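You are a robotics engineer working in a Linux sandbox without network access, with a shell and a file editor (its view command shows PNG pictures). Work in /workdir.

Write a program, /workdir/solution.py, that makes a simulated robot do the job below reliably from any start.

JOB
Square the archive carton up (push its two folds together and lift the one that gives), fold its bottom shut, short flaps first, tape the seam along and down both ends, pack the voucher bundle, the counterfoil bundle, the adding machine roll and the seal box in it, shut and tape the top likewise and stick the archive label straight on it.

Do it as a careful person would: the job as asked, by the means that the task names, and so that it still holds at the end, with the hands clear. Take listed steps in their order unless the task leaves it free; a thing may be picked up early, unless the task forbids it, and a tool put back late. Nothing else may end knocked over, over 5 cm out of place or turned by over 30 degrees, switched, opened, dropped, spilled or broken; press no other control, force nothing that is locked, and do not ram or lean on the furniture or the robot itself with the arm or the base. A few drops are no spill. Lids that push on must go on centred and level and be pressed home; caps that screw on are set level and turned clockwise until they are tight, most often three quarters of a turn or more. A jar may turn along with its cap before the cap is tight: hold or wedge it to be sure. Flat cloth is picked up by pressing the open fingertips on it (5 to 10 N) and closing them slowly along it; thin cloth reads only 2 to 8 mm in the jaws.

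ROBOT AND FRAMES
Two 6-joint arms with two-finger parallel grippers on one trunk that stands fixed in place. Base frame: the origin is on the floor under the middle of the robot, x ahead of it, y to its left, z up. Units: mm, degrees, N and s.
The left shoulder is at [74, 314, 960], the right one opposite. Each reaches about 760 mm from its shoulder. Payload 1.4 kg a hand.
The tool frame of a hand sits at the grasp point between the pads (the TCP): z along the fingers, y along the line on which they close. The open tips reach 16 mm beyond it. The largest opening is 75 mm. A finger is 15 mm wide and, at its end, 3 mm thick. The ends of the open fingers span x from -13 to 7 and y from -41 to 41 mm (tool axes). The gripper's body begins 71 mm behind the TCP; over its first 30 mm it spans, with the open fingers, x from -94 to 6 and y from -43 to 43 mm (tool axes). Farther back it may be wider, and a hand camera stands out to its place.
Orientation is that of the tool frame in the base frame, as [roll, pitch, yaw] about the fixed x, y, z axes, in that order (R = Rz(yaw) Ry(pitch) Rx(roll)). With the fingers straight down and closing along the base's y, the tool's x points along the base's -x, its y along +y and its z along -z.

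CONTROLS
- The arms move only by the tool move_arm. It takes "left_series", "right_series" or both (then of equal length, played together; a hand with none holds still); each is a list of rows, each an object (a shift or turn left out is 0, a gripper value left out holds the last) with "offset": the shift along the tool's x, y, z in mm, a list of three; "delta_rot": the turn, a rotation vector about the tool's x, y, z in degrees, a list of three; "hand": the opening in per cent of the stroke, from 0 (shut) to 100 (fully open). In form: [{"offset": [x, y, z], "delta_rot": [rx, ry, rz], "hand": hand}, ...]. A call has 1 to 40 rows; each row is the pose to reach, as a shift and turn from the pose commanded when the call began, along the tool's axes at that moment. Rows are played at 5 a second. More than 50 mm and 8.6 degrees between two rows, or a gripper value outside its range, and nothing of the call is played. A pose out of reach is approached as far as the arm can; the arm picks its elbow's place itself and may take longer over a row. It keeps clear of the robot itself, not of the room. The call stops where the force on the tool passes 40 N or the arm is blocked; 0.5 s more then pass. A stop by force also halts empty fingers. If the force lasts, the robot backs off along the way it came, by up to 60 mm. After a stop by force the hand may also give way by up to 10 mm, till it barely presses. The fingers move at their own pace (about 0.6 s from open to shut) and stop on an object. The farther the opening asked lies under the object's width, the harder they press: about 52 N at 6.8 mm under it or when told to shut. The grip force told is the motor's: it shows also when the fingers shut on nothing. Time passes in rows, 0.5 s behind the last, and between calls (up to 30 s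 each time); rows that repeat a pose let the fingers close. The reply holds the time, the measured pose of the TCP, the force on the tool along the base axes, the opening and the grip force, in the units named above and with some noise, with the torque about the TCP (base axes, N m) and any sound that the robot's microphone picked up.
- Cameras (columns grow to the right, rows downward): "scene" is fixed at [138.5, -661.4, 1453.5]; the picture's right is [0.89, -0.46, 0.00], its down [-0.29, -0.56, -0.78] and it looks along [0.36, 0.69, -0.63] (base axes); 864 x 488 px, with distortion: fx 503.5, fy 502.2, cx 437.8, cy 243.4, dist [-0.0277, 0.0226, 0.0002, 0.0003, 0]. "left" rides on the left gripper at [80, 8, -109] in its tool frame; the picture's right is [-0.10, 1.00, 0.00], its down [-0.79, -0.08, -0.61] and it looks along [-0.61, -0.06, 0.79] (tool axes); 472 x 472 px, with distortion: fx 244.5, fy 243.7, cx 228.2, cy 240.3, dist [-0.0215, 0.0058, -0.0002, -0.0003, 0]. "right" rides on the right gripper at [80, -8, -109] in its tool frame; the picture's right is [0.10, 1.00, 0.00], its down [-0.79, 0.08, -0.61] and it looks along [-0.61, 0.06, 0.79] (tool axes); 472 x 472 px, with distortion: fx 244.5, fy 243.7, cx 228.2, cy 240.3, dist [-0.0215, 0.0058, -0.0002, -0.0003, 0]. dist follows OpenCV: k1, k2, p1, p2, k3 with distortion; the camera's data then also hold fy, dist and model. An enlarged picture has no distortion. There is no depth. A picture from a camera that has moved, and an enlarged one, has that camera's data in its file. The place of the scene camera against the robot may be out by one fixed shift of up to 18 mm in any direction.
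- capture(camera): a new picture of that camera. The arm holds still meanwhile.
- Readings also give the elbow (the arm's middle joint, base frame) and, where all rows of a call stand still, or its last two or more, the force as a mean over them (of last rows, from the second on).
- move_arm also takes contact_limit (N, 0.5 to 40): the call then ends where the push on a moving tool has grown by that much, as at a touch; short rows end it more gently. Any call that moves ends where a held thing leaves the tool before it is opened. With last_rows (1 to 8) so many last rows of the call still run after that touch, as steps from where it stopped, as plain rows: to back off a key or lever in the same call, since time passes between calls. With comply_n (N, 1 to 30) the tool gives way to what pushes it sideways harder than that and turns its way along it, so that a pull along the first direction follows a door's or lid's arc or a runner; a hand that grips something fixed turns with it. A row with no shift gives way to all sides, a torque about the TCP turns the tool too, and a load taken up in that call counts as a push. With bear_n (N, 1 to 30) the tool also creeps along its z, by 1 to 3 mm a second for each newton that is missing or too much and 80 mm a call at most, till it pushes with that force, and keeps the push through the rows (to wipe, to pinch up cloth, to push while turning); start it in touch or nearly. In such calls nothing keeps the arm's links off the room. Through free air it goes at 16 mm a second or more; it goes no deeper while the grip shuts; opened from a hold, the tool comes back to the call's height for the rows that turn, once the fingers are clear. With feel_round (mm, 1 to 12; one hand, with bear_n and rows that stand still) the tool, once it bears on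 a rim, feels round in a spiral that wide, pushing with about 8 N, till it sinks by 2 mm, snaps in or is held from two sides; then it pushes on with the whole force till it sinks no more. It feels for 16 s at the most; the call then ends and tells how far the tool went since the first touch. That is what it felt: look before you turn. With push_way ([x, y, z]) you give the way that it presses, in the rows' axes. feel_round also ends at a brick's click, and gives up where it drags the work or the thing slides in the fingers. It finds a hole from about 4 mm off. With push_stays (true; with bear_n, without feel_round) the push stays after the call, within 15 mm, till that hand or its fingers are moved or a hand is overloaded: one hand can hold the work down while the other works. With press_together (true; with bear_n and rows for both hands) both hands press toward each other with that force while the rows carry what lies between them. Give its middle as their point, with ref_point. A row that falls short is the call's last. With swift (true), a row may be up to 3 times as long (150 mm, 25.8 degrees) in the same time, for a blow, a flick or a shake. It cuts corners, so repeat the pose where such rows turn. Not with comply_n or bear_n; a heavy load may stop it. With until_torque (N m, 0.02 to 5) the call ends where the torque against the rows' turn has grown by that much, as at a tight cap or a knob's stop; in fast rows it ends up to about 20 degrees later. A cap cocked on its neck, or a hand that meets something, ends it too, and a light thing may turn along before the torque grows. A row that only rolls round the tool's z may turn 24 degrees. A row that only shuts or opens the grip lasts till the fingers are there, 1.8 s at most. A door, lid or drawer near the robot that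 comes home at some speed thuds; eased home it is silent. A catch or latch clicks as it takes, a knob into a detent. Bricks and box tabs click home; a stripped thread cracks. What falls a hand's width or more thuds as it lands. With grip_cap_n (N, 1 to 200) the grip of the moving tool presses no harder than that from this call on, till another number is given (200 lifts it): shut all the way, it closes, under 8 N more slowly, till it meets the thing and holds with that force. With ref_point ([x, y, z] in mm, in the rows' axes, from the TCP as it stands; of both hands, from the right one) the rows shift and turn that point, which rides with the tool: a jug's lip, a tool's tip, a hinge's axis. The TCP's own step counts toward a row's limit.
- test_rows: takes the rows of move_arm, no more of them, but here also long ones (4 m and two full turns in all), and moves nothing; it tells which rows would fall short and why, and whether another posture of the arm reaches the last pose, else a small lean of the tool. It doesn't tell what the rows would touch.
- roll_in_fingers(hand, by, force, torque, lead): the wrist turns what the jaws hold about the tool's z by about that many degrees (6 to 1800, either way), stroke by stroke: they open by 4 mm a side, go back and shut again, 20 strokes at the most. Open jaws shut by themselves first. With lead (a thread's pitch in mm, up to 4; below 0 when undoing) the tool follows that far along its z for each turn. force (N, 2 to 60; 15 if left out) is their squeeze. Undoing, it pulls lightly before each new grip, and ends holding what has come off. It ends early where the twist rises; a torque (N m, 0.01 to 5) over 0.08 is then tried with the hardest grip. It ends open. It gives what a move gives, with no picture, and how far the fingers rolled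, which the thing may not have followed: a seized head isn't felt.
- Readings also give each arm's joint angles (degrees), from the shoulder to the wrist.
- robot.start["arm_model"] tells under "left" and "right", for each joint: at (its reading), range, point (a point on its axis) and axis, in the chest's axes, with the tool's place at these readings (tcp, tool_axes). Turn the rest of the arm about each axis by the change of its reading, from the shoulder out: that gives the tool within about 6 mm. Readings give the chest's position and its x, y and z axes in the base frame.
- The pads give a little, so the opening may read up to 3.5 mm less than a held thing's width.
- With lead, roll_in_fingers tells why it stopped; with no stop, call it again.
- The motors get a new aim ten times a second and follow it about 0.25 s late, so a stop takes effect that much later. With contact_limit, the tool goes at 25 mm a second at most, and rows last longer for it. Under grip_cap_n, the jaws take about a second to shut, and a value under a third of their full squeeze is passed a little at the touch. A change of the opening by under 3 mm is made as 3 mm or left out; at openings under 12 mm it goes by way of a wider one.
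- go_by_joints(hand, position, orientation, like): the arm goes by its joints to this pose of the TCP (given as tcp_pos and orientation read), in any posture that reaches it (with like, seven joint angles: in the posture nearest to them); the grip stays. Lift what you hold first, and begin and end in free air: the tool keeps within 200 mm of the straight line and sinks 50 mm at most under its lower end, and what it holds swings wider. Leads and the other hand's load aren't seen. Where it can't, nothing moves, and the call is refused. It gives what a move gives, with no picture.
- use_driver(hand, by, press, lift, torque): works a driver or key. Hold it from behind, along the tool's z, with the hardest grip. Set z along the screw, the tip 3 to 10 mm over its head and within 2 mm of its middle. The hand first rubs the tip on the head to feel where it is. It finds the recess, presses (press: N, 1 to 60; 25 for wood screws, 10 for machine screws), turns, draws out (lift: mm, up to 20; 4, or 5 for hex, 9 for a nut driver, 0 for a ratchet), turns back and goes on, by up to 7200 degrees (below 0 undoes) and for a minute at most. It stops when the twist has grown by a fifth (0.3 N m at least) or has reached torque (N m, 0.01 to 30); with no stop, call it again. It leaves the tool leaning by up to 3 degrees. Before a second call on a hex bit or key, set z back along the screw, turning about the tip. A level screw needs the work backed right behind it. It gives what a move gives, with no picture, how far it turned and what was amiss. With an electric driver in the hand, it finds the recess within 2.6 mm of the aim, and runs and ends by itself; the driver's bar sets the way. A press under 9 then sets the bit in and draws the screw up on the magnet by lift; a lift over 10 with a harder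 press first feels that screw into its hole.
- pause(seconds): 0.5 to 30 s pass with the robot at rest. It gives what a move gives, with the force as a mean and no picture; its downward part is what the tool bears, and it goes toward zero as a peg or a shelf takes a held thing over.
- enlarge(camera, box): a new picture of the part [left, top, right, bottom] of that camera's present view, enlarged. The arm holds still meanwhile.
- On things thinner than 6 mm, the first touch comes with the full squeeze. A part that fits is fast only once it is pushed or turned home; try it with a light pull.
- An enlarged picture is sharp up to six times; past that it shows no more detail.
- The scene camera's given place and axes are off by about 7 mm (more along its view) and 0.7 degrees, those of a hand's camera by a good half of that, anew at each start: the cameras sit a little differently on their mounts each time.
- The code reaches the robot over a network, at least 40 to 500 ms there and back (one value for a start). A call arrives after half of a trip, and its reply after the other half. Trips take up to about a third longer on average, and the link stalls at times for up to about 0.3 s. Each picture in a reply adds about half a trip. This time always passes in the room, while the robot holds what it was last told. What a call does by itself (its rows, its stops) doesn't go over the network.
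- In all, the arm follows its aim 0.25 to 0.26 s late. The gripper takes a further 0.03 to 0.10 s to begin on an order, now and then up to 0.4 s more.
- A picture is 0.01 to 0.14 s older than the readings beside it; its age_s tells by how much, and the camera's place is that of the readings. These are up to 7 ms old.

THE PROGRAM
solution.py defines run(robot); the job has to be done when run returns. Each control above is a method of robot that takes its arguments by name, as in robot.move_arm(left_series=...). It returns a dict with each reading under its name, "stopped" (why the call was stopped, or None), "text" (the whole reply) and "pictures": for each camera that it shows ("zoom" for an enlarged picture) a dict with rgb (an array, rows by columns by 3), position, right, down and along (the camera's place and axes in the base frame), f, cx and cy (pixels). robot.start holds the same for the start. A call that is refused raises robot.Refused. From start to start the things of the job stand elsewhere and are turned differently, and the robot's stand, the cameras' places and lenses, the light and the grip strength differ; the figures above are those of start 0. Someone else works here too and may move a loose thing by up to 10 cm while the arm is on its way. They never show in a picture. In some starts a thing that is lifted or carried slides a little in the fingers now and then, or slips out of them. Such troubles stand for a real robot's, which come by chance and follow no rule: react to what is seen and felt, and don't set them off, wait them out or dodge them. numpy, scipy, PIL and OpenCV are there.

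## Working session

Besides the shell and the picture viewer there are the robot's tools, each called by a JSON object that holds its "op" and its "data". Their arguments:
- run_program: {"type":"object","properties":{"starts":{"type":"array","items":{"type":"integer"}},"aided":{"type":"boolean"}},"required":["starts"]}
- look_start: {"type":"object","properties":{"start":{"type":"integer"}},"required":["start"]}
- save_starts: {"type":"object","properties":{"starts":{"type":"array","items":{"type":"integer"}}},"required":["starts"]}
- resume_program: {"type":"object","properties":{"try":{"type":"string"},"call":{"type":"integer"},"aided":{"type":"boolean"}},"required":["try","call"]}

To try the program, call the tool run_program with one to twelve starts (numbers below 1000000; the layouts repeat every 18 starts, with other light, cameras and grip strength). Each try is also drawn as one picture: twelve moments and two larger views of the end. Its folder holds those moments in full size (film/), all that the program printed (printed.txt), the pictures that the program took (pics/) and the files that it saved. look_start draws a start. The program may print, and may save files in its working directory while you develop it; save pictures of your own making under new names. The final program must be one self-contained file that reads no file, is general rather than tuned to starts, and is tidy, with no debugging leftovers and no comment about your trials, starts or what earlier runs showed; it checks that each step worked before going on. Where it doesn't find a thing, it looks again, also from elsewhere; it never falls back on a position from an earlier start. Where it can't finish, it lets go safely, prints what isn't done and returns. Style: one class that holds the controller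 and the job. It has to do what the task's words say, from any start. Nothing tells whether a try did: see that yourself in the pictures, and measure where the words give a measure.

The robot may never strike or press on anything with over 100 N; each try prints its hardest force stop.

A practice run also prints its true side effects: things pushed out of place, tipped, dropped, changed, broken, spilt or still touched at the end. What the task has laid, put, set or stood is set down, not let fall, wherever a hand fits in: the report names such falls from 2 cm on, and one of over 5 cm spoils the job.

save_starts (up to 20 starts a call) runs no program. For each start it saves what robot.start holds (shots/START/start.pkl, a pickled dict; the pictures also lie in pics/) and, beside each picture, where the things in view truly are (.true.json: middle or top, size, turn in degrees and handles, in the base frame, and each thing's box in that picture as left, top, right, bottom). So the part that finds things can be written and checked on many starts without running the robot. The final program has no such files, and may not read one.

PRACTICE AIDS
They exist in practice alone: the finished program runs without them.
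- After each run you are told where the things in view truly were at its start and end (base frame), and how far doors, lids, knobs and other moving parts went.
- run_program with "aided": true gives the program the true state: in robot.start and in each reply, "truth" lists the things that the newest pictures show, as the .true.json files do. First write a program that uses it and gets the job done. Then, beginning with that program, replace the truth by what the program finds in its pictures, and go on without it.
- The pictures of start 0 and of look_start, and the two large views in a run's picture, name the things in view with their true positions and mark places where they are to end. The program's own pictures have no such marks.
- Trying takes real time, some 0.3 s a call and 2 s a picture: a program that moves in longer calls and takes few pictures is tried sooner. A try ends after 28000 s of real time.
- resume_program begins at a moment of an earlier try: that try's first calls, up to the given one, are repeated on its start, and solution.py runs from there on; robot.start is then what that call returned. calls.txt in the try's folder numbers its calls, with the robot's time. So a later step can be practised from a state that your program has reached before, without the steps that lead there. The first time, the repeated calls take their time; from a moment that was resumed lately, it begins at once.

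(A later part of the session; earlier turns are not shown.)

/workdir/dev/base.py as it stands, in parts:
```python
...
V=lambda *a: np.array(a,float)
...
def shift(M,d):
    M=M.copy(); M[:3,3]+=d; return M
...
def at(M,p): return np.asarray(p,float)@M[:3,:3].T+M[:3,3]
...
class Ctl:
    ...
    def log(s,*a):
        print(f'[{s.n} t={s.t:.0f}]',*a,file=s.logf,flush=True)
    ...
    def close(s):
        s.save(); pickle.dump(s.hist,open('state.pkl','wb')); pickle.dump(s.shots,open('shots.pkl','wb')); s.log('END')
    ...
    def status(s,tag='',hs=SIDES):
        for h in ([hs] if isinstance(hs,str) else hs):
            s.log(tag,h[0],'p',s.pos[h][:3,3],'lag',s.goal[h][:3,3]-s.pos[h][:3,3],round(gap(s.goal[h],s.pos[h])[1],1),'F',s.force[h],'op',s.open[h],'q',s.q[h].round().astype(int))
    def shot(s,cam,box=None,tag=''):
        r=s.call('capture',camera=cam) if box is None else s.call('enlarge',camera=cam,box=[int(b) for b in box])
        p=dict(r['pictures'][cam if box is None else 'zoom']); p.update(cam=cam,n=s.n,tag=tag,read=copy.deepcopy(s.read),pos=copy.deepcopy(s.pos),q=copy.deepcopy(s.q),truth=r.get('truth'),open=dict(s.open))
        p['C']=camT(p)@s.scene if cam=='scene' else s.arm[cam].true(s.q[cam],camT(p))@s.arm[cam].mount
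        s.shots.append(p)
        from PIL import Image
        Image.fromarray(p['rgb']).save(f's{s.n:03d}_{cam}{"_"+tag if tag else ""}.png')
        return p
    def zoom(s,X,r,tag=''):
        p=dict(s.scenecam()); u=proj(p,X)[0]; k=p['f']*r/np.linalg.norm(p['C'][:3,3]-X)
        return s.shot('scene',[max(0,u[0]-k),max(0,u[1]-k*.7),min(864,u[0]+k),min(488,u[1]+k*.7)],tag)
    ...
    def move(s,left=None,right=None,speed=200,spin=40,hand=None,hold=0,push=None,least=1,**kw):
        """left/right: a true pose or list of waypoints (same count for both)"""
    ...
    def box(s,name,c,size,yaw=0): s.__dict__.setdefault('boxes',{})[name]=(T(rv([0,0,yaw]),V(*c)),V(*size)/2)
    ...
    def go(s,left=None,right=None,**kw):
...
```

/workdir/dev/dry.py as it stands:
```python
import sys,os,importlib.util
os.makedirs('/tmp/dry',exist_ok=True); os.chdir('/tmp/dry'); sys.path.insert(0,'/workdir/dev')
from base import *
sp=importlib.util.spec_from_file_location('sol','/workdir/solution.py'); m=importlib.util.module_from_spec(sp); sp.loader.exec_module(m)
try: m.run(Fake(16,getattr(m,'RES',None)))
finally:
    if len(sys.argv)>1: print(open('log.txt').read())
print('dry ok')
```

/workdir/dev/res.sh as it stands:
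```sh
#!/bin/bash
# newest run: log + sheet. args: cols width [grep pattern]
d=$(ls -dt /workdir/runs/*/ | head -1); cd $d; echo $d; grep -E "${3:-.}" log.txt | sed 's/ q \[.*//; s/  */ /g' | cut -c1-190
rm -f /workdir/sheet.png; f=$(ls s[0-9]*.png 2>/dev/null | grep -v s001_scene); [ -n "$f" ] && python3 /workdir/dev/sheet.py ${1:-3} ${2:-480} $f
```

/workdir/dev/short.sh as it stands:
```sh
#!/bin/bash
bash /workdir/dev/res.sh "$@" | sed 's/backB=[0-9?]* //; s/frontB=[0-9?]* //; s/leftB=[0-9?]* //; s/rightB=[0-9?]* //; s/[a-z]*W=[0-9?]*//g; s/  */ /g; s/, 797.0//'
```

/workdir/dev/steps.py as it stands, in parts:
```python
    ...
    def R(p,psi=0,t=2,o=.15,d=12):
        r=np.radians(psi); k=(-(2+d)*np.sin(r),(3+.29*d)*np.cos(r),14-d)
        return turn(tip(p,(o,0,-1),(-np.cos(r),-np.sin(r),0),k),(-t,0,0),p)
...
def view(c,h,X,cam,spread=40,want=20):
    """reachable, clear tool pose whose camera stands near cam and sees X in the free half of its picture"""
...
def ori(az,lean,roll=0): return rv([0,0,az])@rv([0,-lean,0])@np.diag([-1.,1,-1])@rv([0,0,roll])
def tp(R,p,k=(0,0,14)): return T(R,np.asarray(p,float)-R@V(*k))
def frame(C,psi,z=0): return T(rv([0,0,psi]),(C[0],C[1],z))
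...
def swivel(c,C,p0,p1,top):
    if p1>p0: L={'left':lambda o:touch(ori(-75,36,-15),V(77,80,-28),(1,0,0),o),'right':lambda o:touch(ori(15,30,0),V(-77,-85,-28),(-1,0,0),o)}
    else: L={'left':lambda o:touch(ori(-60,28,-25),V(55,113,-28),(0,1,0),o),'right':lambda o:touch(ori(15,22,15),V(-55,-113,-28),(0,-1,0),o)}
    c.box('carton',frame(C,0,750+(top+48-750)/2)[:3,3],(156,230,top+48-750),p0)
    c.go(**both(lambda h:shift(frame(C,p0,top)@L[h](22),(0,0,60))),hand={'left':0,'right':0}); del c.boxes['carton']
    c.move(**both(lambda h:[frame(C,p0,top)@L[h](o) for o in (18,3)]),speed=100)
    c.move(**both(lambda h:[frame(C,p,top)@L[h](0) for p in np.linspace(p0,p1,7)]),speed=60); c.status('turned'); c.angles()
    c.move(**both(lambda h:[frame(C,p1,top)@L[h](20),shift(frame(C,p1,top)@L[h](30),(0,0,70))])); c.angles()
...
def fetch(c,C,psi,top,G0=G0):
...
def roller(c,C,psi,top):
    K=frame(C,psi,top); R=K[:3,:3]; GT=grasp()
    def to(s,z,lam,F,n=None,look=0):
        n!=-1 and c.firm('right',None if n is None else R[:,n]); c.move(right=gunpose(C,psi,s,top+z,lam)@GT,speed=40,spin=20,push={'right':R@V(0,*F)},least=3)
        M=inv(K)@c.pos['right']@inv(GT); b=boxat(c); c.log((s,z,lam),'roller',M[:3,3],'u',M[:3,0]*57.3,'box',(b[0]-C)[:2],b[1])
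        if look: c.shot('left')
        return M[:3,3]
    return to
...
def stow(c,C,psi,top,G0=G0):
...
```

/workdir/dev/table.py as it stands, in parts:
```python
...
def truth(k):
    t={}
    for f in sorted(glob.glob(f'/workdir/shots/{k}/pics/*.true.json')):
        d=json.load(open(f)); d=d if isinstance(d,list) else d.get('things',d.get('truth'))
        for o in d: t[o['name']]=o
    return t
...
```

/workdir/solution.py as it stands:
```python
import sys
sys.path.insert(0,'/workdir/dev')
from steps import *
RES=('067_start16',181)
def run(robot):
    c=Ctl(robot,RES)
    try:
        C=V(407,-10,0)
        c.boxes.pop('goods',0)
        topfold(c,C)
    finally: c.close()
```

View /workdir/sheet.png

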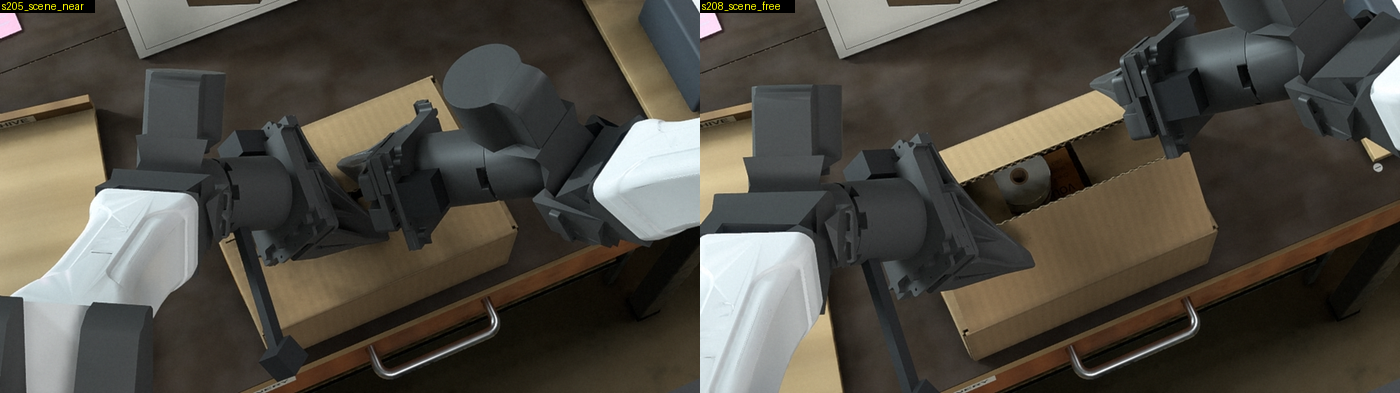

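```bash
cd /workdir; for r in 053 055 056 059; do echo "--- $r"; sed -n '4,$p' runs/${r}_start16/solution.py; done; grep -E "roller|heard|hold|straddle" runs/055_start16/log.txt runs/056_start16/log.txt runs/058_start16/log.txt -h | sed 's/ q \[.*//; s/  */ /g' | cut -c1-150
```

```text
--- 053
RES=('041_start16',56)
def run(robot):
    c=Ctl(robot,RES)
    try:
        C=V(418,-26,0); top=918.5
        swivel(c,C,1,50,top)
        psi=50
        if not isinstance(robot,Fake): c.shot('scene'); C,psi=boxat(c)
        K=frame(C,psi,top); c.log(C,psi)
        S=lambda z,y=50:K@tp(ori(-90,48),(0,y,z),(4,0,14))
        c.box('carton',C+V(0,0,858),(156,230,216),psi)
        G0=T(np.array([[0,1,0],[-1,0,0],[0,0,1.]]),V(510,-613,791)); g=G0@grasp()
        c.go(left=S(75),right=shift(g,(0,0,70)),hand={'left':80,'right':55})
        del c.boxes['carton']
        c.move(right=g,speed=80); c.grip('right',0)
        c.move(left=S(32),speed=60,push={'left':(0,0,-3)})
        c.move(left=S(2),speed=40,push={'left':(0,0,-14)}); c.status('straddle','left'); c.angles()
        c.box('carton',C+V(0,0,835),(156,230,170),psi)
        GT=grasp(); a=c.arm['right']; a.weight=3.9; a.com=at(inv(GT),(-125,45,0)); a.point=at(inv(GT),(0,0,0))
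        c.move(right=[shift(g,(0,0,40)),turn(shift(g,(-10,0,130)),(0,-25,0))],speed=100)
        del c.boxes['gun']; a.load=np.c_[at(inv(GT),[(0,0,-12),(0,0,12),(-12,24,0),(-105,57,0),(-240,32,0),(-280,32,0),(-50,20,0)]),[16,16,14,54,20,20,26]]
        c.go(right=gunpose(C,psi,-165,900,-8)@GT); c.status('there','right'); c.angles()
        c.shot('left'); c.shot('right'); c.shot('scene')
    finally: c.close()
--- 055
RES=('041_start16',56)
def run(robot):
    c=Ctl(robot,RES)
    try:
        C=V(418,-26,0); top=918.5; psi=60; Y=1
        swivel(c,C,1,63,top)
        if not isinstance(robot,Fake): c.shot('scene'); C,psi=boxat(c)
        c.log(C,psi); fetch(c,C,psi,top); lay(c,C,psi,top); to=roller(c,C,psi,top)
        for z in (-22,-36,-48): to(125,z,43,(-4,0),Y)
        c.shot('left'); to(125,-48,36,(-3,0),Y); to(126,-47,28,(-3,0),Y,1); to(131,-44,20,(-1,0),look=1)
    finally: c.close()
--- 056
RES=('055_start16',86)
def run(robot):
    c=Ctl(robot,RES)
    try:
        C=V(421,-25.2,0); top=918.5; psi=60; Y,Z=1,2
        to=roller(c,C,psi,top)
        to(84,12.5,30,(0,-5),Z); to(90,12.5,44,(0,-4),Z); to(98,12.5,47,(0,-2.5),Z)
        to(112,10,47,(-.5,-1.5),-1); to(120,-2,47,(-2,0),-1); to(118,-10,47,(-4,0),Y,1)
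        for z in (-24,-36,-46): to(118,z,46,(-4,0),Y)
        c.shot('left'); to(118,-46,38,(-3,0),Y); to(119,-45,30,(-3,0),Y,1); to(124,-43,20,(-1,0),look=1)
        to(150,-30,20,(0,0),-1); to(160,40,20,(0,0),look=1)
    finally: c.close()
--- 059
RES=('058_start16',106)
def run(robot):
    c=Ctl(robot,RES)
    try:
        C=V(421,-26,0); top=918.5; psi=60
        stow(c,C,psi,top)
        c.zoom(V(420,-26,880),200,'taped')
        swivel(c,C,60,-3,top)
        if not isinstance(robot,Fake): c.shot('scene'); C,psi=boxat(c)
        else: psi=0
        c.log(C,psi)
        c.box('carton',C+V(0,0,834),(156,230,168),psi)
        P=C+V(-45,0,875); p0=66
        c.go(**both(lambda h:clamp(h,P,p0,25)),hand={'left':55,'right':55}); del c.boxes['carton']
        c.move(**both(lambda h:clamp(h,P,p0,2)),speed=60)
        c.move(**both(lambda h:clamp(h,P,p0,0)),push={'left':(0,-8,0),'right':(0,8,0)},least=4); c.status('clamped'); c.angles()
        Z=lambda t:750+125*np.cos(np.radians(t))+121*np.sin(np.radians(t))
        for t,x,up in ((0,376,20),(25,385,20),(50,410,20),(75,430,15),(75,430,-2),(90,430,-2)):
            c.move(**both(lambda h:clamp(h,V(x,C[1],Z(t)+up),p0-min(t,78))),speed=70,spin=25); c.status(t); c.angles()
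        c.zoom(V(420,-26,880),260,'rolled')
    finally: c.close()
[66 t=210] straddle l p [377.3 -3.1 931.5] lag [2.4 1.7 1.4] 0.8 F [ 0.1 0. 14.4] op 59.8
[69 t=220] (-140, -50, -8) roller [ -0.9 -138. -56.3] u [ -0.4 8.6 -56.7] box [1. 0.] 60.0
[70 t=221] (-135, -50, -8) roller [ 0.7 -134.8 -51.4] u [ -0. 8.3 -56.7] box [1. 0.] 60.0
[71 t=223] (-124, -50, -8) roller [ -0.8 -129.2 -48.1] u [ 0.2 7.1 -56.9] box [1. 0.] 60.0
[72 t=224] move_arm ['heard: rip']
[72 t=224] (-124, -33, -8) roller [ -0.6 -129. -36.7] u [ 0. 7.3 -56.8] box [1. 0.] 60.0
[73 t=226] move_arm ['heard: rip']
[73 t=226] (-124, -16, -8) roller [ 1.6 -129.3 -17.2] u [ 0.3 7.2 -56.8] box [1. 0.] 60.0
[74 t=227] move_arm ['heard: rip']
[74 t=227] (-124, -2, -8) roller [ 3.4 -122.5 6.9] u [ 1. 7.6 -56.8] box [1. 0.] 60.0
[75 t=229] (-122, 14, -4) roller [ -1.1 -116.2 11.7] u [ -0.6 4.8 -57.1] box [1. 0.] 60.0
[76 t=231] (-108, 15.5, 0) roller [ -4.2 -99.2 12.2] u [ -0.9 1.5 -57.3] box [1. 0.] 60.0
[77 t=232] (-100, 12.5, 0) roller [ -0.5 -101. 10.6] u [ -0.3 0.1 -57.3] box [1. 0.] 60.0
[78 t=234] move_arm ['heard: rip']
[78 t=234] (-70, 12.5, 0) roller [ 0.5 -75.8 11.5] u [ 0.2 -1.3 -57.3] box [1. 0.] 60.0
[79 t=235] move_arm ['heard: rip']
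[79 t=235] (-42, 12.5, 0) roller [ 0.2 -45.9 11.4] u [ 0.1 -0.6 -57.3] box [1. 0.] 60.0
[80 t=237] move_arm ['heard: rip']
[80 t=237] (-14, 12.5, 0) roller [ -0.6 -13.8 12.3] u [ -0.2 -0.2 -57.3] box [1. 0.] 60.0
[83 t=242] hold l p [410.7 59.6 928.8] lag [ 5. -4.1 0.1] 2.6 F [ 0.9 2.2 17.2] op 0.0
[84 t=245] move_arm ['heard: rip']
[84 t=245] (16, 12.5, 3) roller [ 0.7 12.1 12.6] u [ 0. -3.4 -57.2] box [ 0. -1.] 60.0
[85 t=247] move_arm ['heard: rip']
[85 t=247] (46, 12.5, 8) roller [-0.4 45.9 12.9] u [ -0.2 -7.9 -56.8] box [ 0. -1.] 60.0
[86 t=249] move_arm ['heard: rip']
[86 t=249] (76, 12.5, 15) roller [ 0.3 77.4 13.3] u [ 0.4 -14.5 -55.4] box [ 0. -1.] 60.0
[87 t=251] move_arm ['heard: rip, snap']
[87 t=251] (106, 12.5, 22) roller [-19.4 118.4 -15.5] u [ -4.4 -19.9 -53.6] box [ 0. -2.] 60.0
[88 t=253] (116, 14, 26) roller [ 8.6 109.7 34.5] u [ 2.5 -25.3 -51.3] box [ 0. -2.] 60.0
[89 t=254] (129, 6, 32) roller [ 4.6 128.5 16.2] u [ 1.1 -30.4 -48.6] box [ 0. -2.] 60.0
[90 t=256] (129, -6, 38) roller [ 0.7 127.8 -4.6] u [ 0.1 -35.5 -45. ] box [ 0. -2.] 60.0
[91 t=258] (125, -8, 40) roller [ -2.1 115.1 -4.5] u [ -0.7 -37.5 -43.3] box [ 0. -2.] 60.0
[93 t=260] (125, -22, 43) roller [ -2.3 115.7 -18.8] u [ -0.8 -40.2 -40.8] box [ 0. -2.] 60.0
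[94 t=261] (125, -36, 43) roller [ -3.6 116.3 -34.5] u [ -1.2 -40.2 -40.8] box [ 0. -2.] 60.0
[95 t=263] (125, -48, 43) roller [ -3.7 116.2 -44.8] u [ -0.8 -40.1 -40.9] box [ 0. -2.] 60.0
[97 t=265] (125, -48, 36) roller [ -1.8 118.1 -48.5] u [ -0.5 -34.5 -45.7] box [ 0. -2.] 60.0
[98 t=266] (126, -47, 28) roller [ -1.8 121.4 -47.6] u [ -0.4 -27.5 -50.3] box [ 0. -2.] 60.0
[100 t=269] (131, -44, 20) roller [ -3.5 130.3 -45.6] u [ -0.5 -19.4 -53.9] box [ 0. -2.] 60.0
[87 t=251] (84, 12.5, 30) roller [-1.5 84.5 13.1] u [ -0.2 -28.6 -49.6] box [ 0. -1.] 60.0
[88 t=254] (90, 12.5, 44) roller [-0.6 88.5 13.1] u [ 0. -39.7 -41.4] box [ 0. -1.] 60.0
[89 t=255] (98, 12.5, 47) roller [ 0.1 97.6 13.4] u [ 0. -41.9 -39.1] box [ 0. -2.] 60.0
[90 t=257] (112, 10, 47) roller [ -0.3 108.3 12.7] u [ -0. -42.4 -38.6] box [ 0. -2.] 60.0
[91 t=258] (120, -2, 47) roller [ 0.4 110.2 10.3] u [ -0.3 -42.8 -38.1] box [ 0. -2.] 60.0
[92 t=260] move_arm ['heard: rip']
[92 t=260] (118, -10, 47) roller [-4.4 87.8 13.3] u [ -1.9 -44.9 -35.6] box [ 0. -2.] 60.0
[94 t=262] move_arm ['heard: rip']
[94 t=262] (118, -24, 46) roller [-3.4 83. 12.3] u [ -1.7 -45.3 -35.1] box [ 0. -2.] 60.0
[95 t=263] (118, -36, 46) roller [ 1.9 77.8 10.8] u [ -0.3 -45.6 -34.7] box [ 0. -2.] 60.0
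[96 t=265] (118, -46, 46) roller [ 4.8 76.2 7.2] u [ 0. -46.1 -34. ] box [ 0. -2.] 60.0
[98 t=267] move_arm ['heard: rip']
[98 t=267] (118, -46, 38) roller [ 8.3 74.2 4. ] u [ 1.2 -39.7 -41.3] box [ 0. -2.] 60.0
[99 t=269] (119, -45, 30) roller [20.9 68.8 13.5] u [ 4.5 -32.8 -46.8] box [ 0. -1.] 60.0
[101 t=272] move_arm ['heard: snap']
[101 t=272] (124, -43, 20) roller [ 14.3 123.4 -21.9] u [ 3.4 -19.7 -53.7] box [ 0. -1.] 60.0
[103 t=274] (150, -30, 20) roller [-10. 158.9 -43.2] u [ -2.2 -17.9 -54.4] box [ 0. -1.] 60.0
[104 t=277] (160, 40, 20) roller [ -2.2 160.3 35.1] u [ -0.7 -19. -54. ] box [ 0. -1.] 60.0
[89 t=255] move_arm ['heard: rip']
[89 t=255] (97, 12.5, 47) roller [-1.1 95.1 12.4] u [ -0.3 -42.1 -38.9] box [ 0. -1.] 60.0
[90 t=257] (102, 12.5, 47) roller [-1.8 99.9 12.8] u [ -0.3 -42.3 -38.7] box [ 0. -2.] 60.0
[92 t=259] (104, 12.5, 47) roller [ -1. 103.5 14. ] u [ 0. -42.2 -38.8] box [ 0. -2.] 60.0
[93 t=260] (116, -2, 47) roller [ 2.9 119.8 -0.5] u [ 0.7 -41.8 -39.2] box [ 0. -2.] 60.0
[94 t=262] (118, -8, 47) roller [ 2. 117. -2.4] u [ 0.1 -42.2 -38.7] box [ 0. -2.] 60.0
[95 t=263] move_arm ['heard: rip']
[95 t=263] (118, -10, 47) roller [ 0.3 113.9 -4. ] u [ -0.2 -42.5 -38.4] box [ 0. -2.] 60.0
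[97 t=265] (118, -20, 47) roller [ 0.1 114.1 -16.2] u [ 0.1 -42.3 -38.7] box [ 0. -2.] 60.0
[98 t=267] move_arm ['heard: rip']
[98 t=267] (118, -32, 47) roller [ -0.4 114.4 -31.3] u [ -0.2 -42.2 -38.7] box [ 0. -2.] 60.0
[99 t=268] move_arm ['heard: rip']
[99 t=268] (118, -44, 47) roller [ -2.1 114.7 -42.8] u [ -0.3 -42.2 -38.8] box [ 0. -2.] 60.0
[101 t=270] move_arm ['heard: snap']
[101 t=270] (118, -44, 38) roller [ -2.9 117.3 -47.4] u [ -0.6 -35.4 -45.1] box [ 0. -2.] 60.0
[102 t=272] (120, -44, 30) roller [ -3.4 122.1 -49.5] u [ -0.7 -28.2 -49.9] box [ 0. -2.] 60.0
[104 t=274] (150, -30, 30) roller [ -4.1 153.2 -37.4] u [ -0.8 -27.8 -50.1] box [ 0. -2.] 60.0
[105 t=277] (160, 40, 30) roller [ 0.4 163.3 37.1] u [ -0.1 -28.4 -49.8] box [ 0. -2.] 60.0
```

```bash
cd /workdir; cat >> dev/steps.py <<'E'
def tape(c,C,psi,top,look=0):
    K=frame(C,psi,top); R=K[:3,:3]; Y,Z=1,2; c.boxes.pop('carton',0); W=122; E=109.5
    to=roller(c,C,psi,top)
    to(-W-18,-50,-8,(0,0)); to(-W-10,-50,-8,(0,0)); to(-W,-50,-8,(1.5,0)); d=to(-W,-50,-8,(5.5,0),Y)[1]+W; d=np.clip(d,-10,10); c.log('d',d)
    C=C+R[:,1]*d; K=frame(C,psi,top); to=roller(c,C,psi,top)
    for z in (-34,-19,-6): to(-W,z,-8,(5.5,0),Y)
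    to(-W,-4,-8,(.5,0),-1); to(-W-2,18,-4,(0,0),-1); to(-E+4,19,0,(0,0)); to(-E+5,12.5,0,(0,-1.5)); to(-E+6,12.5,0,(0,-6),Z,look)
    for s in (-72,-42,-12): to(s,12.5,0,(1,-6),Z)
    H=lambda z:K@tp(ori(-152,48,-75),(58,40,z))
    c.move(left=shift(c.goal['left'],R@V(20,20,30)),push={'left':(0,0,0)},hand={'left':0})
    c.move(left=H(25)); c.move(left=H(1),speed=50,push={'left':(0,0,-2)}); c.move(left=H(1),push={'left':(0,0,-15)},least=3); c.status('hold','left')
    for s,lam in ((18,3),(48,8),(76,18),(88,32),(95,47),(101,47),(E-4,47)): to(s,12.5,lam,(0,-5.5),Z)
    to(E-2,12.5,47,(0,-1),-1)
    for s in (W,W+6,W+12,W+18):
        if to(s,-2,47,(0,-.5),-1)[2]<0: break
    to(W+2,-8,47,(-2,0),-1); to(W+2,-10,47,(-6,0),Y,look)
    for z in (-22,-34,-46): to(W+2,z,47,(-6,0),Y)
    to(W+2,-46,38,(-3,0),Y); to(W+4,-46,30,(-1,0),Y,look)
    to(W+30,-30,30,(0,0),-1); to(W+40,40,30,(0,0))
def boxup(c):
    t=c.truth['archive carton']; psi=t['yaw']+90; return V(*t['centre'][:2],0)-rv([0,0,psi])@V(76,2.9,0),psi
E
sed -i 's/t=c.truth\[.archive carton.\]; psi=t\[.yaw.\]+90; return V(\*t\[.centre.\]\[:2\],0)+rv(\[0,0,psi\])@V(76,0,0),psi/&/' dev/steps.py
cat > solution.py <<'E'
import sys
sys.path.insert(0,'/workdir/dev')
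from steps import *
RES=('068_start16',207)
def run(robot):
    c=Ctl(robot,RES)
    try:
        C=V(407,-11,0); top=844.5; psi=60
        swivel(c,C,0,63,top)
        if not isinstance(robot,Fake): c.shot('scene'); C,psi=boxup(c)
        c.log(C,psi); fetch(c,C,psi,top); tape(c,C,psi,top,1); stow(c,C,psi,top)
        c.zoom(C+V(0,0,820),200,'taped')
    finally: c.close()
E
python3 dev/dry.py v 2>&1 | grep -E "NEAR|dry|Error|tilt"
```

```text
[208 t=5] NEAR right deck 1
[217 t=23] NEAR right leaflet -29
[218 t=29] NEAR right leaflet -25
[219 t=31] NEAR right leaflet -5
[220 t=32] NEAR right leaflet 2
[261 t=99] NEAR right table -5
[265 t=104] {'name': 'red tape gun', 'centre': [553.0, -474.0, 791.0], 'size': [307.0, 125.0, 58.0], 'yaw': -90.0, 'tilt': 0, 'foot_top_z': [762.0, 820.0], 'handles': [[537.0, -380.0, 791.0]], 'n': 114}
dry ok
```

{"op": "resume_program", "data": {"try": "068_start16", "call": 207, "aided": true}}

```text
start 16: the program ran to its end; ended at 617 s after 60 calls; force stops 0; side effects: none; picture: runs/069_start16/film.png
truly, at the start (base frame, mm): archive carton middle [480.0, -10.0, 752.0], turned -90.0 degrees; voucher bundle middle [394.0, 282.0, 776.0], turned -99.0 degrees; archive carton inside top [440.0, -10.0, 828.0], turned -90.0 degrees; counterfoil bundle middle [590.0, 251.0, 774.0], turned -99.0 degrees; adding machine roll middle [499.0, 310.0, 781.0], turned -99.0 degrees; seal box middle [485.0, 223.0, 777.0], turned -99.0 degrees; archive label middle [413.0, -400.0, 837.0], turned -90.0 degrees; label feeder middle [439.0, -400.0, 799.0], turned -90.0 degrees; tape board middle [495.0, -470.0, 764.0], turned -90.0 degrees; red tape gun middle [559.0, -472.0, 791.0], turned -90.0 degrees; archive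 carton right bottom flap middle [400.0, -195.0, 754.0], turned to -0.0 degrees (shut 90.0, open 0.0); archive carton back bottom flap middle [396.0, -160.0, 761.0], turned to 0.0 degrees (shut 90.0, open 0.0); goods board middle [495.0, 266.0, 764.0], turned -99.0 degrees; archive carton back wall middle [480.0, -160.0, 761.0], turned to 178.0 degrees (shut 90.0, open 0.0)
truly, at the end (base frame, mm): archive carton middle [448.0, 59.0, 797.0], turned -31.0 degrees; voucher bundle middle [413.0, 32.0, 771.0], turned 150.0 degrees; archive label middle [413.0, -400.0, 837.0], turned -90.0 degrees; red tape gun middle [553.0, -474.0, 791.0], turned -90.0 degrees; archive carton front top flap middle [428.0, 26.0, 843.0], turned to 90.3 degrees (shut 90.0, open 0.0); label feeder middle [439.0, -400.0, 799.0], turned -90.0 degrees; tape board middle [495.0, -470.0, 764.0], turned -90.0 degrees; archive carton left top flap middle [348.0, 30.0, 839.0], turned to 90.0 degrees (shut 90.0, open 0.0); archive carton left wall middle [314.0, 49.0, 797.0], turned to 87.8 degrees (shut 90.0, open 0.0); archive carton back top flap middle [393.0, -43.0, 843.0], turned to 90.3 degrees (shut 90.0, open 0.0); archive carton front bottom flap middle [428.0, 26.0, 752.0], turned to 90.0 degrees (shut 90.0, open 0.0); archive carton left bottom flap middle [348.0, 30.0, 755.0], turned to 89.7 degrees (shut 90.0, open 0.0); archive carton right top flap middle [473.0, -47.0, 839.0], turned to 90.7 degrees (shut 90.0, open 0.0); archive carton back wall middle [374.0, -76.0, 797.0], turned to 92.2 degrees (shut 90.0, open 0.0); archive carton back bottom flap middle [393.0, -43.0, 752.0], turned to 90.0 degrees (shut 90.0, open 0.0); archive carton right wall middle [507.0, -66.0, 797.0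], turned to 87.8 degrees (shut 90.0, open 0.0)
truly, parts that move: archive carton right bottom flap turns from 90 (shut) to 0 (open) degrees: -0 at the start, -0 to 89.9 on the way, 89.7 at the end; archive carton back bottom flap turns from 90 (shut) to 0 (open) degrees: 0 at the start, 0 to 90.2 on the way, 90 at the end; archive carton back wall turns from 90 (shut) to 0 (open) degrees: 178 at the start, 92.2 to 178 on the way, 92.2 at the end; archive carton back top flap turns from 90 (shut) to 0 (open) degrees: 1.2 at the start, 1.2 to 90.3 on the way, 90.3 at the end; archive carton right top flap turns from 90 (shut) to 0 (open) degrees: -0 at the start, -0 to 161.9 on the way, 90.7 at the end; archive carton front top flap turns from 90 (shut) to 0 (open) degrees: -0.3 at the start, -0.4 to 90.3 on the way, 90.3 at the end; archive carton left top flap turns from 90 (shut) to 0 (open) degrees: -1.5 at the start, -1.5 to 100.8 on the way, 90 at the end; archive carton left wall turns from 90 (shut) to 0 (open) degrees: 87.8 at the start, 87.8 to 87.8 on the way, 87.8 at the end
```

```bash
cd /workdir; bash dev/short.sh 3 520 | sed 's/ u \[[^]]*\]//' | tail -70
```

```text
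[217 t=528] straddle l p [369.2 11.4 857.6] lag [2.3 2.6 1.2] 0.5 F [ 0. -0.1 13.2] op 59.8
[217 t=528] carton [449.0, 56.0] -31.0 90 217 backT=90 frontT=90 leftT=90 rightT=90? 
[218 t=530] NEAR right leaflet -32
[219 t=536] there r p [ 600.5 -129.3 1009.9] lag [1.4 0. 3.1] 1.9 F [-2.2 -1.2 -3.3] op 21.8
[219 t=536] carton [449.0, 56.0] -31.0 90 219 backT=90 frontT=90 leftT=90 rightT=90 
[219 t=536] NEAR right leaflet -29
[220 t=538] (-140, -50, -8) roller [ -1.6 -140.4 -50. ] box [ 75.8 131.8] 59.0
[220 t=538] NEAR right leaflet -9
[221 t=540] (-132, -50, -8) roller [ -1.2 -130.5 -56.3] box [ 75.8 131.8] 59.0
[221 t=540] NEAR right leaflet -1
[222 t=541] (-122, -50, -8) roller [ 1. -127.3 -47.5] box [ 75.8 131.8] 59.0
[222 t=541] NEAR right leaflet 4
[223 t=542] move_arm ['heard: rip']
[223 t=542] (-122, -50, -8) roller [ 1.3 -122.7 -48.1] box [ 75.8 131.8] 59.0
[223 t=542] d -0.74755064500836
[223 t=542] NEAR right leaflet 4
[224 t=544] move_arm ['heard: snap, rip']
[224 t=544] (-122, -34, -8) roller [ -0.2 -122.1 -36.3] box [ 75.2 132.2] 59.0
[224 t=544] NEAR right leaflet 4
[225 t=545] (-122, -19, -8) roller [ -0. -122.7 -19.9] box [ 75.2 132.2] 59.0
[225 t=545] NEAR right leaflet 4
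[226 t=547] move_arm ['heard: rip']
[226 t=547] (-122, -6, -8) roller [ -0.5 -122.8 -6.8] box [ 75.2 132.2] 59.0
[226 t=547] NEAR right leaflet 4
[227 t=548] (-122, -4, -8) roller [ -0.5 -126.6 -4.7] box [ 75.2 132.2] 59.0
[227 t=548] NEAR right leaflet 5
[228 t=550] (-124, 18, -4) roller [ -1.5 -124.4 16.6] box [ 75.2 132.2] 59.0
[229 t=552] (-105.5, 19, 0) roller [ -0.5 -105.4 22.4] box [ 75.2 132.2] 59.0
[230 t=553] (-104.5, 12.5, 0) roller [ -0.6 -104.9 13.3] box [ 75.2 132.2] 59.0
[231 t=555] move_arm ['heard: rip']
[231 t=555] (-103.5, 12.5, 0) roller [ 1.8 -105.3 12.5] box [ 75.2 132.2] 59.0
[233 t=557] move_arm ['heard: rip']
[233 t=557] (-72, 12.5, 0) roller [ 2.3 -72.8 12.6] box [ 75.2 132.2] 59.0
[234 t=559] move_arm ['heard: rip']
[234 t=559] (-42, 12.5, 0) roller [ -0.1 -43.6 13.3] box [ 75.2 132.2] 59.0
[235 t=560] move_arm ['heard: rip']
[235 t=560] (-12, 12.5, 0) roller [ 1. -12.4 14. ] box [ 75.2 132.2] 59.0
[239 t=567] hold l p [408.6 69.8 855. ] lag [ 0.5 -0.2 -0.2] 0.6 F [ 0.5 -0.1 15.2] op 0.0
[240 t=570] move_arm ['heard: rip']
[240 t=570] (18, 12.5, 3) roller [ 0.4 10.6 14.1] box [ 75.2 132.2] 59.0
[241 t=572] move_arm ['heard: rip']
[241 t=572] (48, 12.5, 8) roller [ 1.9 47.1 14.9] box [ 75.2 132.2] 59.0
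[242 t=574] move_arm ['heard: rip']
[242 t=574] (76, 12.5, 18) roller [ 1.2 76. 14.7] box [ 75.2 132.2] 59.0
[243 t=576] move_arm ['heard: rip']
[243 t=576] (88, 12.5, 32) roller [ 0.6 88. 14.5] box [ 75.2 132.2] 59.0
[244 t=579] (95, 12.5, 47) roller [ 0.8 95.6 13.6] box [ 75.2 132.2] 59.0
[245 t=580] move_arm ['heard: rip']
[245 t=580] (101, 12.5, 47) roller [-0.4 99.6 13.7] box [ 75.2 132.2] 59.0
[246 t=582] (105.5, 12.5, 47) roller [ -0.7 103.2 13.8] box [ 75.2 132.2] 59.0
[247 t=583] (107.5, 12.5, 47) roller [ 0.9 106.7 15.2] box [ 75.2 132.2] 59.0
[248 t=585] (122, -2, 47) roller [ 2.7 127.1 -2.5] box [ 75.2 132.2] 59.0
[249 t=586] (124, -8, 47) roller [ 0.8 124.9 -6.5] box [ 75.2 132.2] 59.0
[250 t=588] move_arm ['heard: rip']
[250 t=588] (124, -10, 47) roller [ -0.2 122. -7.8] box [ 75.2 132.2] 59.0
[252 t=590] move_arm ['heard: rip']
[252 t=590] (124, -22, 47) roller [ -1.3 122. -20.4] box [ 75.2 132.2] 59.0
[253 t=591] (124, -34, 47) roller [ -1.4 122.3 -34.6] box [ 75.2 132.2] 59.0
[254 t=593] move_arm ['heard: rip, snap, rip']
[254 t=593] (124, -46, 47) roller [ -0. 122.6 -45.3] box [ 75.2 132.2] 59.0
[255 t=594] move_arm ['heard: snap']
[255 t=594] (124, -46, 38) roller [ 0.5 124. -46.1] box [ 75.2 132.2] 59.0
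[256 t=596] (126, -46, 30) roller [ -1. 129.5 -46.9] box [ 75.2 132.2] 59.0
[258 t=598] (152, -30, 30) roller [ -3.7 156.7 -35.3] box [ 75.2 132.2] 59.0
[259 t=601] (162, 40, 30) roller [ -1.2 161.3 36.7] box [ 75.2 132.2] 59.0
[262 t=611] over r p [ 539.8 -418.7 808.4] lag [ 2.2 -1.3 -1.4] 0.8 F [ 3.4 -0.7 -4.2] op 21.8
[262 t=611] NEAR right table -5
[264 t=614] laid r p [ 538.6 -420.6 795. ] lag [ 3.4 0.6 -0. ] 0.8 F [2.2 0.1 0.8] op 21.8
[266 t=616] {'name': 'red tape gun', 'centre': [553.0, -474.0, 791.0], 'size': [307.0, 125.0, 58.0], 'yaw': -90.0, 'tilt': 0, 'foot_top_z': [762.0, 820.0], 'handles': [[536.0, -381.0, 791.0]
[267 t=616] END
```

View /workdir/sheet.png

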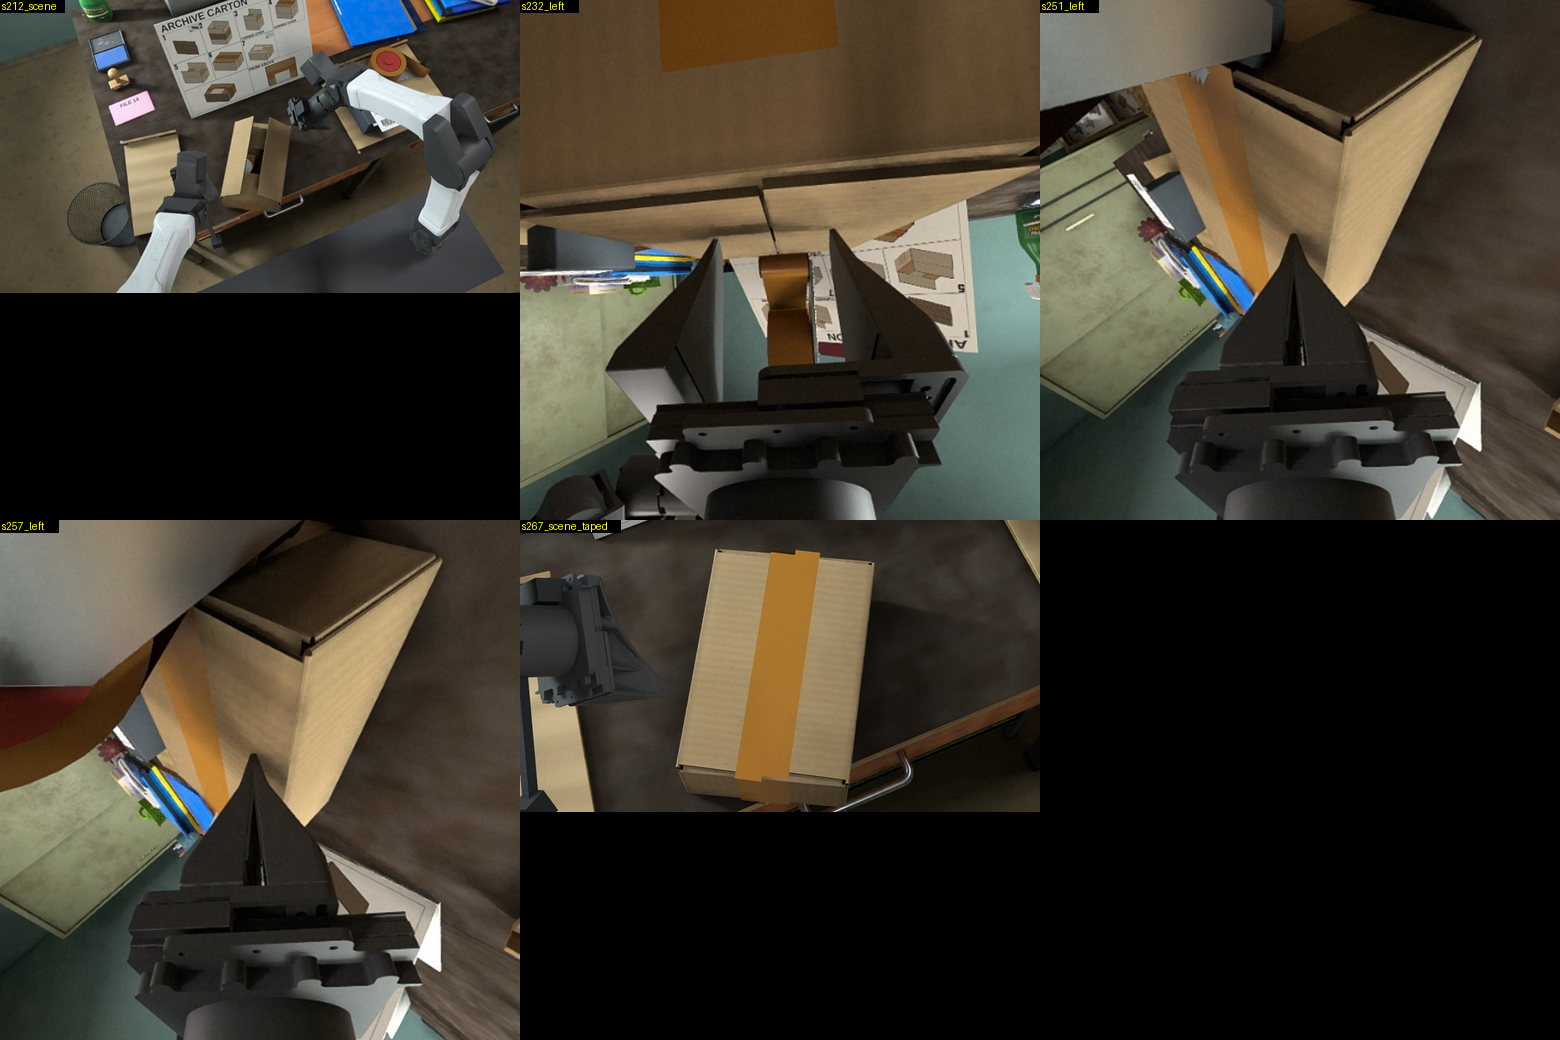

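```bash
cd /workdir
cat > solution.py <<'E'
import sys
sys.path.insert(0,'/workdir/dev')
from steps import *
RES=('069_start16',266)
def run(robot):
    c=Ctl(robot,RES)
    try:
        C=V(411,-8,0); K=frame(C,59,844.5)
        c.box('carton',C+V(0,0,797),(156,230,95),59)
        c.go(right=view(c,'right',V(385,-400,830),(290,-280,900),25)); c.shot('right')
        c.go(right=view(c,'right',V(385,-400,830),(370,-250,830),25)); c.shot('right')
        c.go(right=view(c,'right',at(K,(0,-112,-45)),at(K,(0,-230,20)),25)); c.shot('right')
        c.go(left=view(c,'left',at(K,(0,112,-45)),at(K,(0,220,20)),25)); c.shot('left')
        c.go(right=view(c,'right',V(413,-400,837),(380,-400,1020),25)); c.shot('right')
        c.zoom(V(700,0,850),200)
    finally: c.close()
E
python3 dev/dry.py v 2>&1 | grep -E "NEAR|dry|Error|tilt"
```

```text
  File "/workdir/dev/dry.py", line 5, in <module>
TypeError: 'NoneType' object is not subscriptable
```

{"op": "resume_program", "data": {"try": "069_start16", "call": 266, "aided": true}}

```text
start 16: the program crashed; ended at 628 s after 4 calls; force stops 0; side effects: none; picture: runs/070_start16/film.png
truly, at the start (base frame, mm): archive carton middle [480.0, -10.0, 752.0], turned -90.0 degrees; voucher bundle middle [394.0, 282.0, 776.0], turned -99.0 degrees; archive carton inside top [440.0, -10.0, 828.0], turned -90.0 degrees; counterfoil bundle middle [590.0, 251.0, 774.0], turned -99.0 degrees; adding machine roll middle [499.0, 310.0, 781.0], turned -99.0 degrees; seal box middle [485.0, 223.0, 777.0], turned -99.0 degrees; archive label middle [413.0, -400.0, 837.0], turned -90.0 degrees; label feeder middle [439.0, -400.0, 799.0], turned -90.0 degrees; tape board middle [495.0, -470.0, 764.0], turned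 -90.0 degrees; red tape gun middle [559.0, -472.0, 791.0], turned -90.0 degrees; archive carton right bottom flap middle [400.0, -195.0, 754.0], turned to -0.0 degrees (shut 90.0, open 0.0); archive carton back bottom flap middle [396.0, -160.0, 761.0], turned to 0.0 degrees (shut 90.0, open 0.0); goods board middle [495.0, 266.0, 764.0], turned -99.0 degrees; archive carton back wall middle [480.0, -160.0, 761.0], turned to 178.0 degrees (shut 90.0, open 0.0)
truly, at the end (base frame, mm): archive carton middle [448.0, 59.0, 797.0], turned -31.0 degrees; archive label middle [413.0, -400.0, 837.0], turned -90.0 degrees; archive carton front top flap middle [428.0, 26.0, 843.0], turned to 90.3 degrees (shut 90.0, open 0.0); label feeder middle [439.0, -400.0, 799.0], turned -90.0 degrees; archive carton left top flap middle [348.0, 30.0, 839.0], turned to 90.0 degrees (shut 90.0, open 0.0); archive carton left wall middle [314.0, 49.0, 797.0], turned to 87.8 degrees (shut 90.0, open 0.0); archive carton back top flap middle [393.0, -43.0, 843.0], turned to 90.3 degrees (shut 90.0, open 0.0); archive carton right top flap middle [473.0, -47.0, 839.0], turned to 90.7 degrees (shut 90.0, open 0.0); tape board middle [495.0, -470.0, 764.0], turned -90.0 degrees; archive carton back wall middle [374.0, -76.0, 797.0], turned to 92.2 degrees (shut 90.0, open 0.0); archive carton right wall middle [507.0, -66.0, 797.0], turned to 87.8 degrees (shut 90.0, open 0.0); goods board middle [495.0, 266.0, 764.0], turned -99.0 degrees; red tape gun middle [553.0, -474.0, 791.0], turned -90.0 degrees; stationery drawer middle [464.0, -50.0, 637.0], slid to 0.0 (shut 0.0, open 270.0); carton leaflet middle [745.0, -100.0, 883.0], turned -90.0 degrees; index card middle [760.0, 270.0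, 751.0], turned -87.0 degrees
truly, parts that move: archive carton right bottom flap turns from 90 (shut) to 0 (open) degrees: -0 at the start, -0 to -0 on the way, -0 at the end; archive carton back bottom flap turns from 90 (shut) to 0 (open) degrees: 0 at the start, 0 to 0 on the way, 0 at the end; archive carton back wall turns from 90 (shut) to 0 (open) degrees: 178 at the start, 92.2 to 178 on the way, 92.2 at the end; archive carton back top flap turns from 90 (shut) to 0 (open) degrees: 50.7 at the start, 50.7 to 90.3 on the way, 90.3 at the end; archive carton front top flap turns from 90 (shut) to 0 (open) degrees: 45.5 at the start, 45.4 to 90.3 on the way, 90.3 at the end; archive carton right top flap turns from 90 (shut) to 0 (open) degrees: 90.8 at the start, 90.7 to 90.8 on the way, 90.7 at the end; archive carton left top flap turns from 90 (shut) to 0 (open) degrees: 88.4 at the start, 88.4 to 90 on the way, 90 at the end; archive carton right wall turns from 90 (shut) to 0 (open) degrees: 87.8 at the start, 87.8 to 87.8 on the way, 87.8 at the end
Traceback (most recent call last):
  File "solution.py", line 12, in run
    c.go(right=view(c,'right',at(K,(0,-112,-45)),at(K,(0,-230,20)),25)); c.shot('right')
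               ~~~~^^^^^^^^^^^^^^^^^^^^^^^^^^^^^^^^^^^^^^^^^^^^^^^^^^^
  File "/workdir/dev/steps.py", line 59, in view
    return best[1]
           ~~~~^^^
TypeError: 'NoneType' object is not subscriptable
```

```bash
cd /workdir; bash dev/short.sh 3 600 | tail
```

```text
/workdir/runs/070_start16/
[270 t=628] END
```

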